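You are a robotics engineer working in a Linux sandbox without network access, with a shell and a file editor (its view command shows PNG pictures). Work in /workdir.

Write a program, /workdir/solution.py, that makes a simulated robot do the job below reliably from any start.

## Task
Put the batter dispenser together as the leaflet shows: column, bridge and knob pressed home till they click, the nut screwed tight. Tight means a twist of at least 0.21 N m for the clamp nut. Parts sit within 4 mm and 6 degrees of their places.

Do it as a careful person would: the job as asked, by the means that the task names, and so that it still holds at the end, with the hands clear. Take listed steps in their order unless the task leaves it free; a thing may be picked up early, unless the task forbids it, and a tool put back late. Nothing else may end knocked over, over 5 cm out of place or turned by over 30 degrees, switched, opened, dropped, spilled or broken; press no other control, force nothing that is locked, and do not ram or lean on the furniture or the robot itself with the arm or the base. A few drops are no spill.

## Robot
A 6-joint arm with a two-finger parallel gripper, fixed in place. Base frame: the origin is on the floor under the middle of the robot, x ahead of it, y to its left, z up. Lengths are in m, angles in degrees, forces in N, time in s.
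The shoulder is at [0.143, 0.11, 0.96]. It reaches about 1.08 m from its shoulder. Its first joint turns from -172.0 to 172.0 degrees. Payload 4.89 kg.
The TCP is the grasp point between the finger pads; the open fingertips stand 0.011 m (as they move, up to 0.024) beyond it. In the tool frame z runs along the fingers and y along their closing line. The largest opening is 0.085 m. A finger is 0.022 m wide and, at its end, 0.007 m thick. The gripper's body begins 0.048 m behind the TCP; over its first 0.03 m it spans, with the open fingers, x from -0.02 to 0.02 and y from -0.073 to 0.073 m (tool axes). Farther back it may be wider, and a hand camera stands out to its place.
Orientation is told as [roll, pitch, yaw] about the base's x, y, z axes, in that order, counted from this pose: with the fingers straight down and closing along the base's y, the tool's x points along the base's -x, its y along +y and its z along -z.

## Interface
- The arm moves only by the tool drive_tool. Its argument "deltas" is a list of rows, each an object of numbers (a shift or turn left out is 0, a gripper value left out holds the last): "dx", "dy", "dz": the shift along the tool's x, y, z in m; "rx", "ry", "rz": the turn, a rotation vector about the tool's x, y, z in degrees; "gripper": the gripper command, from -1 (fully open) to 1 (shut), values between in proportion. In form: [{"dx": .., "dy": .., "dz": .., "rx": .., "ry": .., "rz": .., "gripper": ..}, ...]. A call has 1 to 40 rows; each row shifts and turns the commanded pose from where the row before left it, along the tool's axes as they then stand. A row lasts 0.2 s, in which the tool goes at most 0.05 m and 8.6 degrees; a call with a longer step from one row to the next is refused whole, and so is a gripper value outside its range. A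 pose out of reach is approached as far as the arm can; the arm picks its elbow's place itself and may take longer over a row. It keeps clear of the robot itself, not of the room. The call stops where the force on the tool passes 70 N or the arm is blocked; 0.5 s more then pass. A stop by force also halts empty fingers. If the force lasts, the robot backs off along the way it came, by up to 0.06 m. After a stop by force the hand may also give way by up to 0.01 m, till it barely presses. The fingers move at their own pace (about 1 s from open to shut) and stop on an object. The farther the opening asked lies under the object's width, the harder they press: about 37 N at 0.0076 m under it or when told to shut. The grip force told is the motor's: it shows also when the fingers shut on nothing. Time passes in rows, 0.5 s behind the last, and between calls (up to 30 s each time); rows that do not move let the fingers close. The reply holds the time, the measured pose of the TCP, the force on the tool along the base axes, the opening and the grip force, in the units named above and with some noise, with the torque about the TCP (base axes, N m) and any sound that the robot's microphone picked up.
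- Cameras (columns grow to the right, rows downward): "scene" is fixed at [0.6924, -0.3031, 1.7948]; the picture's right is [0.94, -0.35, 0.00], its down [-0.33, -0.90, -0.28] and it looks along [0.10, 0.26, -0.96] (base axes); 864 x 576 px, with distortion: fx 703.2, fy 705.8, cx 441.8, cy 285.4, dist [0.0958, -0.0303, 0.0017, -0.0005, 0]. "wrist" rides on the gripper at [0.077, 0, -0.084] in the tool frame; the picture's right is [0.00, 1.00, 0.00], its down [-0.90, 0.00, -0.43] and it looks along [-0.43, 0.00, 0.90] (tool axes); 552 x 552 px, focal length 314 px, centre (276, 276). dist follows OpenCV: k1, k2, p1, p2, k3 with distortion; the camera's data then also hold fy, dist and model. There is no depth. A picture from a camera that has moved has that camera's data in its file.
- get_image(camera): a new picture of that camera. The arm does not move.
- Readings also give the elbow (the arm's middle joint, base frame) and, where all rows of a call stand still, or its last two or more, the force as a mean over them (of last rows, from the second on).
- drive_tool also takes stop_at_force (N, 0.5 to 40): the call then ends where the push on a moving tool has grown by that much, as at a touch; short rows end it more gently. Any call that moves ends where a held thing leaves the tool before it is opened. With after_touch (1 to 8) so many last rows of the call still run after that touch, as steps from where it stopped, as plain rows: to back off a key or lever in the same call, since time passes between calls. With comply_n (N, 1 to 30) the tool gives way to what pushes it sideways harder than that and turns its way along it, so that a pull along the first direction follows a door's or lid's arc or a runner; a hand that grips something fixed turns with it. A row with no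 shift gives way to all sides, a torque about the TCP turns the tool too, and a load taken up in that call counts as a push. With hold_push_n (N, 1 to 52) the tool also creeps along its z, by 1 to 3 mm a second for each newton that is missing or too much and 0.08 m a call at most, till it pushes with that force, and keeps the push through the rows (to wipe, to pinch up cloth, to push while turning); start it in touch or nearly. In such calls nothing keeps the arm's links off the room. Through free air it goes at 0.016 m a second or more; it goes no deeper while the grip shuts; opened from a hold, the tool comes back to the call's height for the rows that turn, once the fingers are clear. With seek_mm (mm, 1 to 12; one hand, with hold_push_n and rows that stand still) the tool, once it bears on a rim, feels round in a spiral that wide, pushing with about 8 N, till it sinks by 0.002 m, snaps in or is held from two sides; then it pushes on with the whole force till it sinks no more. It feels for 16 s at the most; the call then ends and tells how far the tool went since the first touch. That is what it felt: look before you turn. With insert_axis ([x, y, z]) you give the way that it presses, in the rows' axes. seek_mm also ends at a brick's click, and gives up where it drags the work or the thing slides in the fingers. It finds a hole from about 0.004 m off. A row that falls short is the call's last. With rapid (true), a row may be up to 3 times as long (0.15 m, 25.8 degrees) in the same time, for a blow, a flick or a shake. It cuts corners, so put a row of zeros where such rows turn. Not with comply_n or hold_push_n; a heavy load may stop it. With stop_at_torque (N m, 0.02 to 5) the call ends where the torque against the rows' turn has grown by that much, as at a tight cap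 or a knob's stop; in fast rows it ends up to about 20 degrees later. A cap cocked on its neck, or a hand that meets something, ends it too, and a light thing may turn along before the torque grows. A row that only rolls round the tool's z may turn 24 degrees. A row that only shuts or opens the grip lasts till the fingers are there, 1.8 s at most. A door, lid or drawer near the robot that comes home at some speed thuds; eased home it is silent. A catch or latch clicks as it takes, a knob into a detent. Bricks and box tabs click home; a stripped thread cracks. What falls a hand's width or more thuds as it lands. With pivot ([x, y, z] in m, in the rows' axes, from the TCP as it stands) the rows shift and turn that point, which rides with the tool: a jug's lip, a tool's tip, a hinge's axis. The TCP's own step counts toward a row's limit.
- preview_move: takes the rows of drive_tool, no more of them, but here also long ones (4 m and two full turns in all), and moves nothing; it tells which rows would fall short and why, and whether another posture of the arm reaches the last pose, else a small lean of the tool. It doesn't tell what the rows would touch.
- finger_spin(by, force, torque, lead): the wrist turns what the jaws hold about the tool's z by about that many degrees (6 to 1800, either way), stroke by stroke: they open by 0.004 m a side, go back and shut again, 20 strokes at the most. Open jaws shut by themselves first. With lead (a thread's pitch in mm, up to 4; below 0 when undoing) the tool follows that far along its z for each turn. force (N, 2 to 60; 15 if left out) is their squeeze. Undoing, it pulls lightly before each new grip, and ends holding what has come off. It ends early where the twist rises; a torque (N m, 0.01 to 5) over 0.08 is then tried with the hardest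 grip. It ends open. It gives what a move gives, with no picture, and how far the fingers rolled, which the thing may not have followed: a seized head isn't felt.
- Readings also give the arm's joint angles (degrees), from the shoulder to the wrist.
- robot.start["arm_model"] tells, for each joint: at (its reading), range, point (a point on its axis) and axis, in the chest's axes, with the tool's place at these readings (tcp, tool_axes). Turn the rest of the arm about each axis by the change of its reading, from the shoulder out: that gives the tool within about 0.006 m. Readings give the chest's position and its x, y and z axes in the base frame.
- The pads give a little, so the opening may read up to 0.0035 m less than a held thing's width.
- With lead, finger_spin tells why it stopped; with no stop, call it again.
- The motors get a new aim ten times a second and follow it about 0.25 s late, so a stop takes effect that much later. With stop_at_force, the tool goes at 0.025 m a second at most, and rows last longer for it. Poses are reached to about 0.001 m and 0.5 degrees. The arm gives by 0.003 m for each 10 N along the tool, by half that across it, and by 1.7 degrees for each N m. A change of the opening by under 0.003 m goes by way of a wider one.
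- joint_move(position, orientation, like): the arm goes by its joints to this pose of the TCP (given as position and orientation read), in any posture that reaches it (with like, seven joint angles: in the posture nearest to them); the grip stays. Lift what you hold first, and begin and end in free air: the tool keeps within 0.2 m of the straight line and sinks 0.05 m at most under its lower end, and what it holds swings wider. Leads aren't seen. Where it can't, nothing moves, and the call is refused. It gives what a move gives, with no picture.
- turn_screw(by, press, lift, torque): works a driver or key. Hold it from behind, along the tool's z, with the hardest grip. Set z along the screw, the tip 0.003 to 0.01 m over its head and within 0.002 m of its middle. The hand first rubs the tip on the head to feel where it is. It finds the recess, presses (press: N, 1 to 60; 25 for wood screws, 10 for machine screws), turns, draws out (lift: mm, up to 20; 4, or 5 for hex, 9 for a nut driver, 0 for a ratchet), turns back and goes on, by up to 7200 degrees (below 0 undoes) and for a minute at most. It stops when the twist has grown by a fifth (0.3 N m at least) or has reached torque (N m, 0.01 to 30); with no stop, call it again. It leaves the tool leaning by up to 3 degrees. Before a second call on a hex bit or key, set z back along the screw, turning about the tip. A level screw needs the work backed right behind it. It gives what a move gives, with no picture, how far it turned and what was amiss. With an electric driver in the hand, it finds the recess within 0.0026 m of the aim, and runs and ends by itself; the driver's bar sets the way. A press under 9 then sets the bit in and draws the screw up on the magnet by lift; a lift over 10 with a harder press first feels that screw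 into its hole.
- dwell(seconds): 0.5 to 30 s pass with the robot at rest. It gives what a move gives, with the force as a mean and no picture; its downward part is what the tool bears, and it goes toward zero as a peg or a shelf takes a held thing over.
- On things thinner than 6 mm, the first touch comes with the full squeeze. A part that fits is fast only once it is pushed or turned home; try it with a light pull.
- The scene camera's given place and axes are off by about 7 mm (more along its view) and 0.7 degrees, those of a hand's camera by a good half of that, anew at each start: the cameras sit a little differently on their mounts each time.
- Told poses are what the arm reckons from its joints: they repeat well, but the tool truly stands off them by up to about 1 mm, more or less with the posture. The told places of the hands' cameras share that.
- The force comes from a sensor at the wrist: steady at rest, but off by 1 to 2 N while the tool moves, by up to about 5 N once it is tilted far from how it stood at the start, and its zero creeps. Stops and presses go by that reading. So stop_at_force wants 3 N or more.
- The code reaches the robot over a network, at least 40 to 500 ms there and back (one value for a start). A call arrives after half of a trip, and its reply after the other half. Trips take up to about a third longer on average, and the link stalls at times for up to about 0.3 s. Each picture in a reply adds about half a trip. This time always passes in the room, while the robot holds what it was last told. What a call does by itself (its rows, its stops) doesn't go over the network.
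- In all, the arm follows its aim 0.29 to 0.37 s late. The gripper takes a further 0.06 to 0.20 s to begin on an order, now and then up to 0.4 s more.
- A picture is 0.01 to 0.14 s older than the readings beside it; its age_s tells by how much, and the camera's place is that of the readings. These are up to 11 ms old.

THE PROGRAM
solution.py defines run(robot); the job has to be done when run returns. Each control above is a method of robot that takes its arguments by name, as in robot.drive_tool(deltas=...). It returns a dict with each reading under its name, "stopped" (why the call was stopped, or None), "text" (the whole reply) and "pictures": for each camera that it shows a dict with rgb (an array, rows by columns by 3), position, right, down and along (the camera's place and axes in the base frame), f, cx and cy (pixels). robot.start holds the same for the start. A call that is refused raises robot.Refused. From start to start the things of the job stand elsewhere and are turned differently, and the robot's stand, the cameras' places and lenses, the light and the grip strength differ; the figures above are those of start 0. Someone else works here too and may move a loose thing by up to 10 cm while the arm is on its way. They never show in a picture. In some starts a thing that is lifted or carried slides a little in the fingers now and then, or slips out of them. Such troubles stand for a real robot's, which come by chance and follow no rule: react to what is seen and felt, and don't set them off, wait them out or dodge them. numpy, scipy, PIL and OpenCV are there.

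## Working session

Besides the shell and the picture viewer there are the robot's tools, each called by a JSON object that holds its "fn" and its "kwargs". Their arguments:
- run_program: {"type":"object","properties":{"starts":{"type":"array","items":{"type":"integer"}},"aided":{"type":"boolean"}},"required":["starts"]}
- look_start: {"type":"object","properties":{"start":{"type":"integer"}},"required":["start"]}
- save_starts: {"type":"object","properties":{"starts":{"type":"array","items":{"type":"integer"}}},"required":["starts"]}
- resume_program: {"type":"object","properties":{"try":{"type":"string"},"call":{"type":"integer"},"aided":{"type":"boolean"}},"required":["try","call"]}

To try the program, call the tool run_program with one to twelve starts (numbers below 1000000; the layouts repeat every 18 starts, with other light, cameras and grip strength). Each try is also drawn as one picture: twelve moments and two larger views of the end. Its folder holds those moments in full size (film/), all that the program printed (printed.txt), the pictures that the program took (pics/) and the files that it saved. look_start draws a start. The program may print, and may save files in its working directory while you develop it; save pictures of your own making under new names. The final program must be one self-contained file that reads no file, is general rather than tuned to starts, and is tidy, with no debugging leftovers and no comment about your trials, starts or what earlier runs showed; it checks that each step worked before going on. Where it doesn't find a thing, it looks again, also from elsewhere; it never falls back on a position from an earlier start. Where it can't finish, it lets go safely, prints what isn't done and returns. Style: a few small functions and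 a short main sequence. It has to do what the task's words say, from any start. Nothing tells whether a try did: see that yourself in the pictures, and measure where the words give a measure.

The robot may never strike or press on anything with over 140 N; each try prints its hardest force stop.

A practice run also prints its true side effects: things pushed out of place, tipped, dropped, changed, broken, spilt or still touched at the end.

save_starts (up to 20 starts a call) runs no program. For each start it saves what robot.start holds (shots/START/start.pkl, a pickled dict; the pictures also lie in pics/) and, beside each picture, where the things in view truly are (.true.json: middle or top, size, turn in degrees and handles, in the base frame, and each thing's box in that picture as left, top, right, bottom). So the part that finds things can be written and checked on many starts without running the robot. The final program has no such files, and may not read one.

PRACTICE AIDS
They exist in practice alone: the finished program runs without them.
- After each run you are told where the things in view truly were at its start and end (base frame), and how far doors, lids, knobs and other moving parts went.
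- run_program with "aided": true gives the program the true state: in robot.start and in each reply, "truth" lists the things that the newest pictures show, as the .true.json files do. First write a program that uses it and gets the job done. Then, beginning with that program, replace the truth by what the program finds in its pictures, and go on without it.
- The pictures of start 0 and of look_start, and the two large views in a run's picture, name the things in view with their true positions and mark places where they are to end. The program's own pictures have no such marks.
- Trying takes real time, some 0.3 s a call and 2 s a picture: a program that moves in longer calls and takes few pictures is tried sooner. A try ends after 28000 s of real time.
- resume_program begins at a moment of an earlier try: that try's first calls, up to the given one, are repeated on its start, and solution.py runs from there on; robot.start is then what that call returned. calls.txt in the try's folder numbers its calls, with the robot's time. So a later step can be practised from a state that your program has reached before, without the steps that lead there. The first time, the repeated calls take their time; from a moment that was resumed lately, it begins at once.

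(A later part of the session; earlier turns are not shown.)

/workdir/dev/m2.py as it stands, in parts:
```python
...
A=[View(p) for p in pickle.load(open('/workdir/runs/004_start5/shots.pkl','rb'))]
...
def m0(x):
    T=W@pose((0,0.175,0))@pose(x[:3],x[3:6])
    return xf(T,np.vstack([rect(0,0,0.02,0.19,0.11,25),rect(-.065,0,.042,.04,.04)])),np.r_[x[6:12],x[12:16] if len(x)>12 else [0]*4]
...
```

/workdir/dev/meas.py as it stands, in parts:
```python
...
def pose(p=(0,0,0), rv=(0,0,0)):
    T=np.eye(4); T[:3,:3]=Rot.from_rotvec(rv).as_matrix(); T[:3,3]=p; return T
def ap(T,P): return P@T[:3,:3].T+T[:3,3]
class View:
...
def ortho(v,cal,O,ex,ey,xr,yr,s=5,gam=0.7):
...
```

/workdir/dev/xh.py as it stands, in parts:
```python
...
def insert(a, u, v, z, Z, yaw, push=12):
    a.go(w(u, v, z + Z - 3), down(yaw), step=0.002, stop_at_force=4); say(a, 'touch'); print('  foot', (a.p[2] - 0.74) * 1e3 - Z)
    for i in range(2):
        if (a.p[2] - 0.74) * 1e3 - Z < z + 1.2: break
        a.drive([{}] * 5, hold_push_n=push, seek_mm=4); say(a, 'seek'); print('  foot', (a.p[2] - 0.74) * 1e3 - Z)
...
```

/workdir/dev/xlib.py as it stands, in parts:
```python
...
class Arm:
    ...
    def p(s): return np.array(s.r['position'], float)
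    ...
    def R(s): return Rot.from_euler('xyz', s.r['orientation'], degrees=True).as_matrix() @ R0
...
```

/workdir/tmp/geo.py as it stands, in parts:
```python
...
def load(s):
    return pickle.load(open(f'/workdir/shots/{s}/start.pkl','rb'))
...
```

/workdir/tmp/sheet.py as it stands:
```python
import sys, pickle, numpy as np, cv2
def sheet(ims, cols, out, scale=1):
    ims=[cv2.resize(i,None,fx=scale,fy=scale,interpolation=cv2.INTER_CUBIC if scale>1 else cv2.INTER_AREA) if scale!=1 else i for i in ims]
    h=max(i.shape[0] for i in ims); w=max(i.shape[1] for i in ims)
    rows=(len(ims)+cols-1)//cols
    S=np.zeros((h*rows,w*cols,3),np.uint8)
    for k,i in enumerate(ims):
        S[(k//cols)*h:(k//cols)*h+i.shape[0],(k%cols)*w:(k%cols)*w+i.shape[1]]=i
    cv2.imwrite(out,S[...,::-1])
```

```bash
cd /workdir
cat > dev/m4.py <<'E'
from m2 import *
x=np.load('/workdir/tmp/x1.npy'); cal=m0(x)[1]
W=W@pose((-.0007,-.0007,0))
def top(v,u,vv,z,xr,yr,s=4,W=W): return ortho(v,cal,ap(W,np.array([u,vv,z])),W[:3,0],W[:3,1],xr,yr,s,0.7)
C=[View(p) for p in pickle.load(open('/workdir/runs/012_start5/shots.pkl','rb'))]
r=[top(A[18],0,0,.018,(-250,-100),(-90,90)),top(A[18],0,0,.028,(-250,-120),(-90,90)),top(A[16],0,0,.02,(70,130),(-90,90))]
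cv2.imwrite('/workdir/tmp/a.png',np.hstack(r)[...,::-1])
import pickle
for s in (0,5,10):
    m=pickle.load(open(f'/workdir/shots/{s}/start.pkl','rb'))['arm_model']; P=np.array(m['point']); ax=np.array(m['axis']); side=ax[1]
    fl=lambda v: np.linalg.norm(v-(v@side)*side)
    print(P[0]*1e3, np.array([fl(P[3]-P[1]),fl(P[4]-P[3]),(P[5]-P[0])@side,fl(P[5]-P[4]),-(P[6]-P[5])@ax[5],(np.array(m['tcp'])-P[5])@ax[6]])*1e3)
E
cd dev; python3 m4.py; python3 - <<'E'
import sys; sys.path.insert(0,'/workdir/tmp')
from sheet import *; from geo import *
out=[]
for s in (1,11,17,3):
    d=load(s); p=d['pictures']['scene']; P=np.array(d['position'])
    K=np.array([[p['f'],0,p['cx']],[0,p['fy'],p['cy']],[0,0,1]]); R=np.array([p['right'],p['down'],p['along']])
    def pr(Q): return cv2.projectPoints((np.array(Q)*[-1,1,-1]/1e3+P-p['position'])@R.T,np.zeros(3),np.zeros(3),K,p['dist'])[0].reshape(-1,2)
    c=pr([[0,0,-60.]])[0].astype(int); x0,y0=max(0,c[0]-100),max(0,c[1]-100)
    im=cv2.resize((255*(p['rgb'][y0:y0+200,x0:x0+200]/255)**.5).astype(np.uint8),None,fx=2.2,fy=2.2,interpolation=cv2.INTER_CUBIC)
    for lo,hi in [((55,-24,-125),(105,24,-75)),((-11,42,-27),(11,52,11)),((-11,-52,-27),(11,-42,11))]:
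        C=np.array([[(lo,hi)[i][0],(lo,hi)[j][1],(lo,hi)[k][2]] for i in (0,1) for j in (0,1) for k in (0,1)],float); uv=((pr(C)-[x0,y0])*2.2).astype(int)
        for i in range(8):
            for j in range(i):
                if bin(i^j).count('1')==1: cv2.line(im,tuple(uv[i]),tuple(uv[j]),(255,255,0),1)
    out.append(im)
sheet(out,4,'/workdir/tmp/b.png')
E
```

```text
[60.  0.  0.] [425.   391.95 134.03   0.05  99.95 242.14]
[60.  0.  0.] [424.97 392.03 134.01   0.02 100.02 242.04]
[60.  0.  0.] [424.98 391.97 133.96   0.03  99.96 242.05]
```

View /workdir/tmp/a.png

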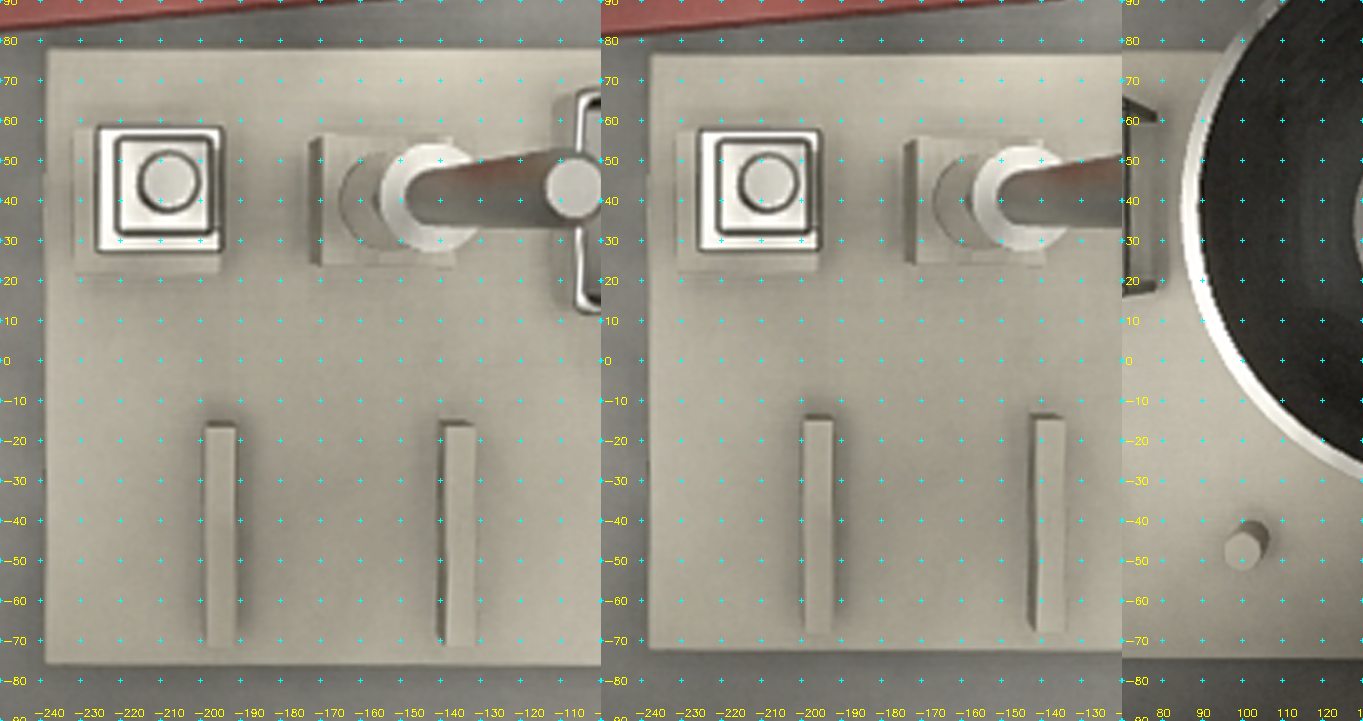

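View /workdir/tmp/b.png

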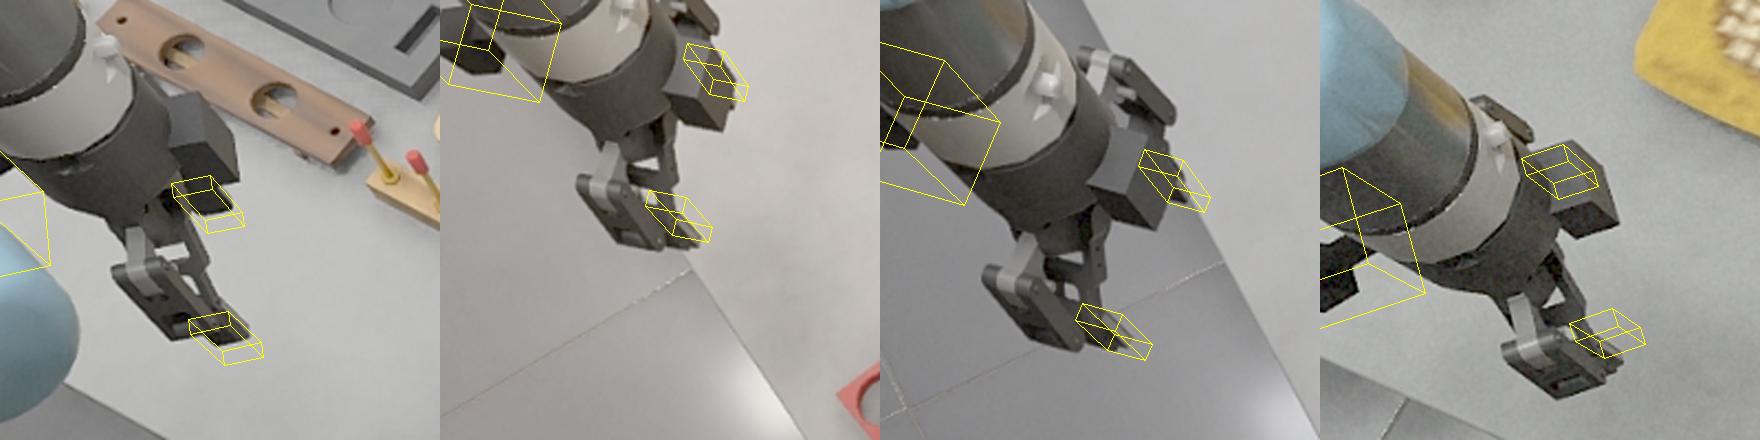

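```bash
cd /workdir; ls . dev tmp runs shots/0 shots/0/pics
```

```text
.:
dev
pics
runs
shots
solution.py
start0
tmp

dev:
m1.py
m2.py
m3.py
m4.py
meas.py
x1.py
x10.py
x11.py
x2.py
x3.py
x4.py
x5.py
x6.py
x7.py
x8.py
x9.py
xh.py
xlib.py

runs:
002_start13
003_start8
004_start5
005_start5
006_start5
007_start5
008_start5
009_start5
010_start5
011_start5
012_start5
013_start5
014_start5

shots/0:
pics
start.pkl

shots/0/pics:
000_scene.json
000_scene.png
000_scene.true.json
000_wrist.json
000_wrist.png
000_wrist.true.json

tmp:
a.png
b.png
geo.py
sheet.py
sheet0.png
sheet1.png
sheet2.png
x0.npy
x1.npy
```

```bash
cd /workdir; cat dev/xlib.py; cat dev/meas.py; cat dev/xh.py; cat tmp/sheet.py
```

```text
import numpy as np, cv2, pickle, math
from scipy.spatial.transform import Rotation as Rot
R0 = np.diag([-1.0, 1.0, -1.0])
def rotz(a): return Rot.from_euler('z', a, degrees=True).as_matrix()
def roty(a): return Rot.from_euler('y', a, degrees=True).as_matrix()
def rotx(a): return Rot.from_euler('x', a, degrees=True).as_matrix()
def down(yaw, lean=0.0): return rotz(yaw) @ roty(-lean) @ R0
def split(R):
    q = Rot.from_matrix(R @ R0).as_quat()
    yaw = (np.degrees(2 * np.arctan2(q[2], q[3])) + 180) % 360 - 180
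    return yaw, Rot.from_matrix(rotz(-yaw) @ R @ R0).as_rotvec(degrees=True)
CAM = np.array([0.077, 0, -0.084])
class Arm:
    def __init__(s, robot):
        s.robot = robot; s.r = robot.start; s.shots = []
    @property
    def p(s): return np.array(s.r['position'], float)
    @property
    def R(s): return Rot.from_euler('xyz', s.r['orientation'], degrees=True).as_matrix() @ R0
    def rows(s, p, R, step=0.045, turn=7.5):
        p0, Ra = s.p, s.R
        (y0, t0), (y1, t1) = split(Ra), split(R)
        ang = abs(y1 - y0) + np.linalg.norm(t1 - t0)
        n = max(1, math.ceil(np.linalg.norm(p - p0) / step), math.ceil(ang / turn))
        out = []
        for i in range(1, n + 1):
            Rb = rotz(y0 + (y1 - y0) * i / n) @ Rot.from_rotvec(t0 + (t1 - t0) * i / n, degrees=True).as_matrix() @ R0
            d = Ra.T @ (p - p0) / n
            rv = Rot.from_matrix(Ra.T @ Rb).as_rotvec(degrees=True)
            out.append(dict(zip(('dx', 'dy', 'dz', 'rx', 'ry', 'rz'), map(float, np.r_[d, rv]))))
            Ra = Rb
        return out
    def drive(s, rows, **k):
        for i in range(0, len(rows), 40):
            s.r = s.robot.drive_tool(deltas=rows[i:i + 40], **k)
            if 'heard' in s.r: print('      HEARD', repr(s.r['heard']), s.r['clock'])
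        return s.r
    def go(s, p, R=None, step=0.045, **k):
        R = s.R if R is None else R
        s.drive(s.rows(np.array(p, float), R, step), **k)
        return s.r
    def grip(s, g):
        return s.drive([dict(gripper=g)])
    def shot(s, tag, cam='wrist'):
        r = s.robot.get_image(camera=cam)
        p = dict(r['pictures'][cam]); p['tag'] = tag; p['tcp'] = s.p; p['R'] = s.R; p['truth'] = r.get('truth'); p['opening'] = s.r['opening']
        s.shots.append(p); return p
    def save(s):
        pickle.dump(s.shots, open('shots.pkl', 'wb'))
def truth(r, name):
    return [t for t in r['truth'] if t['name'] == name][0]
import numpy as np, cv2, pickle
from scipy.spatial.transform import Rotation as Rot
from scipy.optimize import least_squares
def pose(p=(0,0,0), rv=(0,0,0)):
    T=np.eye(4); T[:3,:3]=Rot.from_rotvec(rv).as_matrix(); T[:3,3]=p; return T
def ap(T,P): return P@T[:3,:3].T+T[:3,3]
class View:
    def __init__(s,p):
        s.p=p; s.img=cv2.GaussianBlur(p['rgb'].astype(np.float32),(0,0),0.6)
        s.T=np.eye(4); s.T[:3,:3]=Rot.from_matrix(np.c_[p['right'],p['down'],p['along']]).as_matrix(); s.T[:3,3]=p['position']
    def cam(s,cal): return s.T@pose(cal[:3],cal[3:6])
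    def proj(s,P,cal):
        Q=ap(np.linalg.inv(s.cam(cal)),P); n=Q[:,:2]/Q[:,2:]
        k=1+cal[6]+cal[7]*(n**2).sum(1,keepdims=True)
        return n*k*s.p['f']+[s.p['cx']+cal[8],s.p['cy']+cal[9]]
    def snap(s,uv,n,reach):
        st=np.arange(-reach-1,reach+1.01,0.5); t=n[:,::-1]*[1,-1]
        prof=0
        for k in (-1.5,0,1.5):
            g=(uv[:,None]+st[None,:,None]*n[:,None]+k*t[:,None]).astype(np.float32)
            prof=prof+cv2.remap(s.img,g[...,0],g[...,1],cv2.INTER_CUBIC,borderMode=cv2.BORDER_REPLICATE)/3
        d=np.linalg.norm(prof[:,2:]-prof[:,:-2],axis=2); st=st[1:-1]
        pk=(d[:,1:-1]>=d[:,:-2])&(d[:,1:-1]>d[:,2:])
        sc=pk*np.sqrt(d[:,1:-1])*np.exp(-0.5*(st[1:-1]/reach*1.2)**2)
        i=sc.argmax(1)+1; r=np.arange(len(i))
        a,b,c=d[r,i-1],d[r,i],d[r,i+1]
        off=st[i]+0.25*(a-c)/np.minimum(a-2*b+c,-1e-6)
        return off,b*(sc.max(1)>0)
def seg(a,b,n=12):
    a,b=np.array(a,float),np.array(b,float); t=np.linspace(.08,.92,n)[:,None]
    return np.c_[a+(b-a)*t,np.tile((b-a)/np.linalg.norm(b-a),(n,1))]
def rect(x,y,z,w,h,n=12):
    c=[(x-w/2,y-h/2,z),(x+w/2,y-h/2,z),(x+w/2,y+h/2,z),(x-w/2,y+h/2,z)]
    return np.vstack([seg(c[i],c[(i+1)%4],n) for i in range(4)])
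def circ(x,y,z,r,n=36):
    a=np.arange(n)*2*np.pi/n
    return np.c_[x+r*np.cos(a),y+r*np.sin(a),z+0*a,-np.sin(a),np.cos(a),0*a]
def fit(views,model,x0,reaches=(10,6,4,2.5,2,2),prior=None,verbose=True):
    x=np.array(x0,float)
    for reach in reaches:
        E,cal=model(x); obs=[]
        for v in views:
            uv=v.proj(E[:,:3],cal); t=v.proj(E[:,:3]+1e-3*E[:,3:],cal)-uv; t/=np.linalg.norm(t,axis=1,keepdims=True)
            n=t[:,::-1]*[1,-1]; off,s=v.snap(uv,n,reach)
            ok=(uv>5).all(1)&(uv[:,0]<546)&(uv[:,1]<np.where(abs(uv[:,0]-276)<90,470,340))&(s>5)
            obs.append((ok,(uv+off[:,None]*n)[ok],n[ok]))
        def res(x,split=False):
            E,cal=model(x)
            r=[((v.proj(E[ok,:3],cal)-q)*n).sum(1) for v,(ok,q,n) in zip(views,obs)]
            if split: return r
            return np.concatenate(r+[(x-x0)/prior*0.3] if prior is not None else r)
        x=least_squares(res,x,loss='cauchy',f_scale=reach/6,x_scale=1e-3).x
    if verbose: print('mad px',[ (len(r),round(float(np.median(abs(r))),2)) for r in res(x,True) if len(r)])
    return x
def overlay(v,E,cal,box=None,k=3,gam=0.7):
    uv=v.proj(E[:,:3],cal)
    if box is None:
        lo=np.clip(uv.min(0)-15,0,552).astype(int); hi=np.clip(uv.max(0)+15,0,552).astype(int); box=(*lo,*hi)
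    x0,y0,x1,y1=box
    im=cv2.resize((255*(v.p['rgb'][y0:y1,x0:x1]/255)**gam).astype(np.uint8),None,fx=k,fy=k,interpolation=cv2.INTER_CUBIC)
    for u in (uv-[x0,y0]+0.5)*k-0.5: cv2.circle(im,tuple(np.round(u*8).astype(int)),10,(255,255,0),-1,cv2.LINE_AA,3)
    return im
def ortho(v,cal,O,ex,ey,xr,yr,s=5,gam=0.7):
    xs=np.arange(xr[0]*s,xr[1]*s+1)/s; ys=np.arange(yr[1]*s,yr[0]*s-1,-1)/s
    X,Y=np.meshgrid(xs,ys); P=O+1e-3*(X.reshape(-1,1)*ex+Y.reshape(-1,1)*ey)
    uv=v.proj(P,cal).reshape(*X.shape,2).astype(np.float32)
    im=cv2.remap((255*(v.p['rgb']/255)**gam).astype(np.uint8),uv[...,0],uv[...,1],cv2.INTER_CUBIC)
    for x in range(int(np.ceil(xr[0]/10))*10,xr[1]+1,10):
        for y in range(int(np.ceil(yr[0]/10))*10,yr[1]+1,10):
            c=(int((x-xr[0])*s),int((yr[1]-y)*s)); cv2.drawMarker(im,c,(0,255,255),cv2.MARKER_CROSS,5)
            if x==int(np.ceil(xr[0]/10))*10: cv2.putText(im,str(y),(c[0]+3,c[1]+4),0,0.35,(255,255,0))
            elif y==int(np.ceil(yr[0]/10))*10: cv2.putText(im,str(x),(c[0]-6,c[1]-4),0,0.35,(255,255,0))
    return im
np.set_printoptions(suppress=True, precision=1, linewidth=150)
W = rotz(-45); B = W @ np.array([0.46 - 0.0007, 0.435 - 0.0007, 0.74])
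def w(u, v, z): return B + W @ np.array([u, v, z]) / 1000
def tip(x): return min(24.6, -32.1 + math.sqrt(57.15 ** 2 - (x / 2 - 5) ** 2))
def G(x): return 1 - 2 * x / 85
def say(a, tag):
    a.r['text'] = a.r['text'].replace("the force on the tool changed by as much as was asked; the commanded pose now lies on the row's line, as far along as the tool got", 'force')
    t = [l for l in a.r['text'].split('\n') if not l.split(':')[0] in ('mean force', 'heard', 'clock', 'position', 'orientation', 'wrist_force', 'moment', 'opening', 'grip_force', 'joint angles', 'elbow', 'chest position', 'chest axes', "joints allow a turn about the tool's z of")]
    print(tag, W.T @ (a.p - B) * 1e3, 'F', W.T @ a.r['wrist_force'], 'M', np.round(W.T @ a.r['moment'] * 100), 'o', a.r['opening'], [x[:40] for x in t])
def over(a, u, v, z, yaw, zt=300, lean=0):
    a.go(np.r_[a.p[:2], 0.74 + zt / 1e3]); a.go(w(u, v, zt), down(yaw, lean)); a.go(w(u, v, z), down(yaw, lean), step=0.02)
def pick(a, u, v, z, yaw, width, zt=300, slack=14):
    a.grip(G(min(85, width + slack)))
    over(a, u, v, z + 30, yaw, zt)
    a.go(w(u, v, z), down(yaw), step=0.005, stop_at_force=6); say(a, 'down')
    a.grip(1); a.drive([{}] * 3); say(a, 'grip'); a.shot('grip')
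    a.go(w(u, v, z + 40), down(yaw), step=0.01); a.drive([{}] * 3); say(a, 'lift'); a.shot('lift')
def letgo(a, width, up=40):
    a.grip(G(min(85, width + 10))); say(a, 'open'); a.go(a.p + [0, 0, up / 1e3], step=0.01); a.shot('left')
def insert(a, u, v, z, Z, yaw, push=12):
    a.go(w(u, v, z + Z - 3), down(yaw), step=0.002, stop_at_force=4); say(a, 'touch'); print('  foot', (a.p[2] - 0.74) * 1e3 - Z)
    for i in range(2):
        if (a.p[2] - 0.74) * 1e3 - Z < z + 1.2: break
        a.drive([{}] * 5, hold_push_n=push, seek_mm=4); say(a, 'seek'); print('  foot', (a.p[2] - 0.74) * 1e3 - Z)
def foot(a, Z): print('  foot', round((a.p[2] - 0.74) * 1e3 - Z, 1))
import sys, pickle, numpy as np, cv2
def sheet(ims, cols, out, scale=1):
    ims=[cv2.resize(i,None,fx=scale,fy=scale,interpolation=cv2.INTER_CUBIC if scale>1 else cv2.INTER_AREA) if scale!=1 else i for i in ims]
    h=max(i.shape[0] for i in ims); w=max(i.shape[1] for i in ims)
    rows=(len(ims)+cols-1)//cols
    S=np.zeros((h*rows,w*cols,3),np.uint8)
    for k,i in enumerate(ims):
        S[(k//cols)*h:(k//cols)*h+i.shape[0],(k%cols)*w:(k%cols)*w+i.shape[1]]=i
    cv2.imwrite(out,S[...,::-1])
```

View /workdir/start0/pics/000_scene.png

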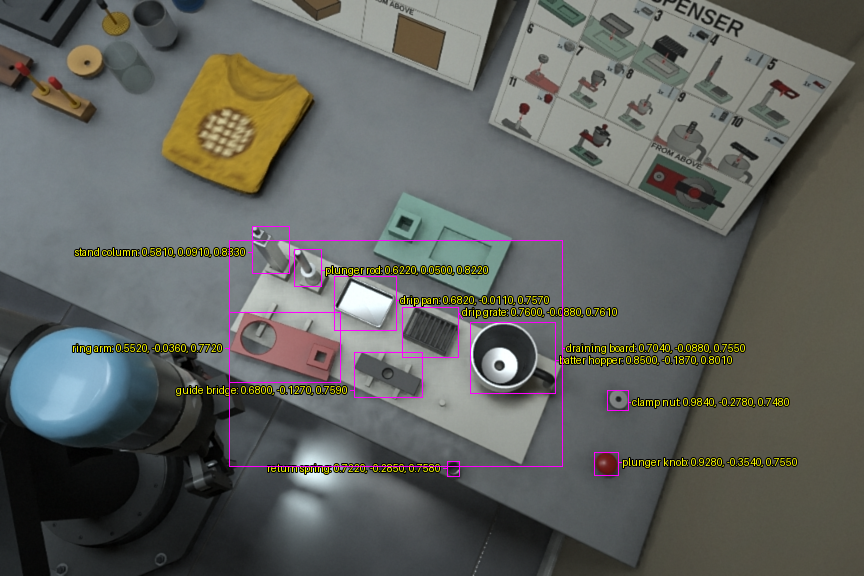

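```bash
cd /workdir; cat > tmp/s1.py <<'E'
import sys; sys.path.insert(0,'tmp')
from sheet import *
import pickle
ims=[]
for n in range(18):
    s=pickle.load(open(f'shots/{n}/start.pkl','rb'))
    im=s['pictures']['scene']['rgb'].copy(); cv2.putText(im,str(n),(10,40),0,1.3,(255,255,0),2); ims.append(im)
sheet(ims[:9],3,'tmp/a.png',0.72); sheet(ims[9:],3,'tmp/b.png',0.72)
s=pickle.load(open('shots/3/start.pkl','rb'))
print(s.keys()); print({k:v for k,v in s['pictures']['scene'].items() if k!='rgb'}); print({k:v for k,v in s['pictures']['wrist'].items() if k!='rgb'}); print(s['arm_model'])
E
python tmp/s1.py; cat shots/3/pics/000_scene.true.json | head -c 5000
```

```text
dict_keys(['stopped', 'text', 'clock', 'position', 'orientation', 'wrist_force', 'moment', 'opening', 'grip_force', 'joint angles', 'elbow', 'chest position', 'chest axes', 'pictures', 'arm_model'])
{'position': array([ 0.8055, -0.3035,  1.8495]), 'right': array([ 0.9392, -0.3434,  0.    ]), 'down': array([-0.3349, -0.9159, -0.2214]), 'along': array([ 0.076 ,  0.2079, -0.9752]), 'f': 743.9, 'cx': 441.8, 'cy': 285.4, 'fy': 746.7, 'dist': array([ 0.0958, -0.0303,  0.0017, -0.0005,  0.    ]), 'model': 'radial', 'age_s': 0.139}
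{'position': array([0.4803, 0.0633, 1.0859]), 'right': array([ 2.e-04,  1.e+00, -8.e-04]), 'down': array([9.025e-01, 1.000e-04, 4.305e-01]), 'along': array([ 4.305e-01, -8.000e-04, -9.025e-01]), 'f': 314.0, 'cx': 276.0, 'cy': 276.0, 'age_s': 0.11}
{'at': [-8.41, 2.28, 0.0, 108.86, 111.2, 90.01, -8.41], 'range': [[-170.0, 170.0], [-95.0, 112.0], [0.0, 0.0], [2.0, 164.0], [-66.0, 273.0], [-170.0, 170.0], [-175.0, 175.0]], 'point': [[0.06, 0.0, 0.0], [0.0802, 0.1365, 0.0], [0.0802, 0.1365, 0.0], [0.0778, 0.0044, 0.4247], [0.4394, -0.049, 0.2832], [0.458, 0.0766, 0.2832], [0.557, 0.062, 0.1833]], 'axis': [[0.0, 0.0, 1.0], [0.1462, 0.9893, 0.0], [0.0, 0.0, 0.0], [0.1462, 0.9893, 0.0], [-0.1462, -0.9893, 0.0], [-0.9893, 0.1462, -0.0009], [0.0008, -0.0003, -1.0]], 'slides': [False, False, False, False, False, False, False], 'tcp': [0.5571, 0.0619, 0.0413], 'tool_axes': [[-1.0, 0.0, -0.0008], [0.0, 1.0, -0.0003], [0.0008, -0.0003, -1.0]]}
{"time_s": 0.0, "things": [{"name": "drip pan", "centre": [0.788, -0.046, 0.757], "size": [0.08, 0.056, 0.018], "yaw": -45.0, "tilt": 0, "foot_top_z": [0.748, 0.766], "box": [333, 275, 396, 331]}, {"name": "drip grate", "centre": [0.866, -0.124, 0.761], "size": [0.071, 0.048, 0.026], "yaw": -45.0, "tilt": 0, "foot_top_z": [0.748, 0.774], "box": [402, 307, 459, 358]}, {"name": "ring arm", "centre": [0.64, -0.044, 0.77], "size": [0.147, 0.06, 0.024], "yaw": -19.0, "tilt": 0, "foot_top_z": [0.758, 0.782], "box": [214, 313, 319, 357]}, {"name": "batter hopper", "centre": [0.956, -0.222, 0.801], "size": [0.126, 0.09, 0.107], "yaw": -45.0, "tilt": 0, "foot_top_z": [0.748, 0.855], "handles": [[0.994, -0.26, 0.812]], "box": [471, 327, 558, 397]}, {"name": "plunger rod", "centre": [0.728, 0.015, 0.822], "size": [0.024, 0.024, 0.14], "yaw": -45.0, "tilt":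 0, "foot_top_z": [0.752, 0.892], "box": [293, 252, 320, 285]}, {"name": "return spring", "centre": [1.001, -0.374, 0.758], "size": [0.02, 0.02, 0.036], "yaw": 110.0, "tilt": 0, "foot_top_z": [0.74, 0.776], "box": [572, 457, 590, 472]}, {"name": "stand column", "centre": [0.687, 0.056, 0.833], "size": [0.02, 0.02, 0.17], "yaw": -45.0, "tilt": 0, "foot_top_z": [0.748, 0.918], "box": [250, 229, 287, 271]}, {"name": "clamp nut", "centre": [0.95, -0.416, 0.748], "size": [0.028, 0.028, 0.016], "yaw": 32.0, "tilt": 0, "foot_top_z": [0.74, 0.756], "box": [548, 496, 569, 518]}, {"name": "guide bridge", "centre": [0.786, -0.162, 0.759], "size": [0.098, 0.026, 0.019], "yaw": -45.0, "tilt": 0, "foot_top_z": [0.75, 0.769], "box": [354, 353, 423, 399]}, {"name": "plunger knob", "centre": [0.693, -0.171, 0.755], "size": [0.03, 0.03, 0.03], "yaw": 98.0, "tilt": 0, "foot_top_z": [0.74, 0.77], "box": [319, 394, 341, 416]}, {"name": "folded yellow t-shirt", "centre": [0.696, 0.315, 0.771], "size": [0.189, 0.229, 0.021], "yaw": -44.0, "tilt": 0, "foot_top_z": [0.761, 0.782], "box": [153, 37, 311, 188]}, {"name": "folded yellow t-shirt", "centre": [0.7, 0.325, 0.75], "size": [0.189, 0.229, 0.021], "yaw": -46.0, "tilt": 0, "foot_top_z": [0.738, 0.762], "box": [211, 40, 313, 189]}, {"name": "draining board", "centre": [0.81, -0.124, 0.755], "size": [0.48, 0.16, 0.03], "yaw": -45.0, "tilt": 0, "foot_top_z": [0.74, 0.77], "box": [235, 236, 565, 468]}, {"name": "drip needle", "centre": [0.462, 0.429, 0.792], "size": [0.016, 0.016, 0.088], "yaw": 135.0, "tilt": 0, "foot_top_z": [0.748, 0.836], "box": [35, 65, 69, 98]}]}
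```

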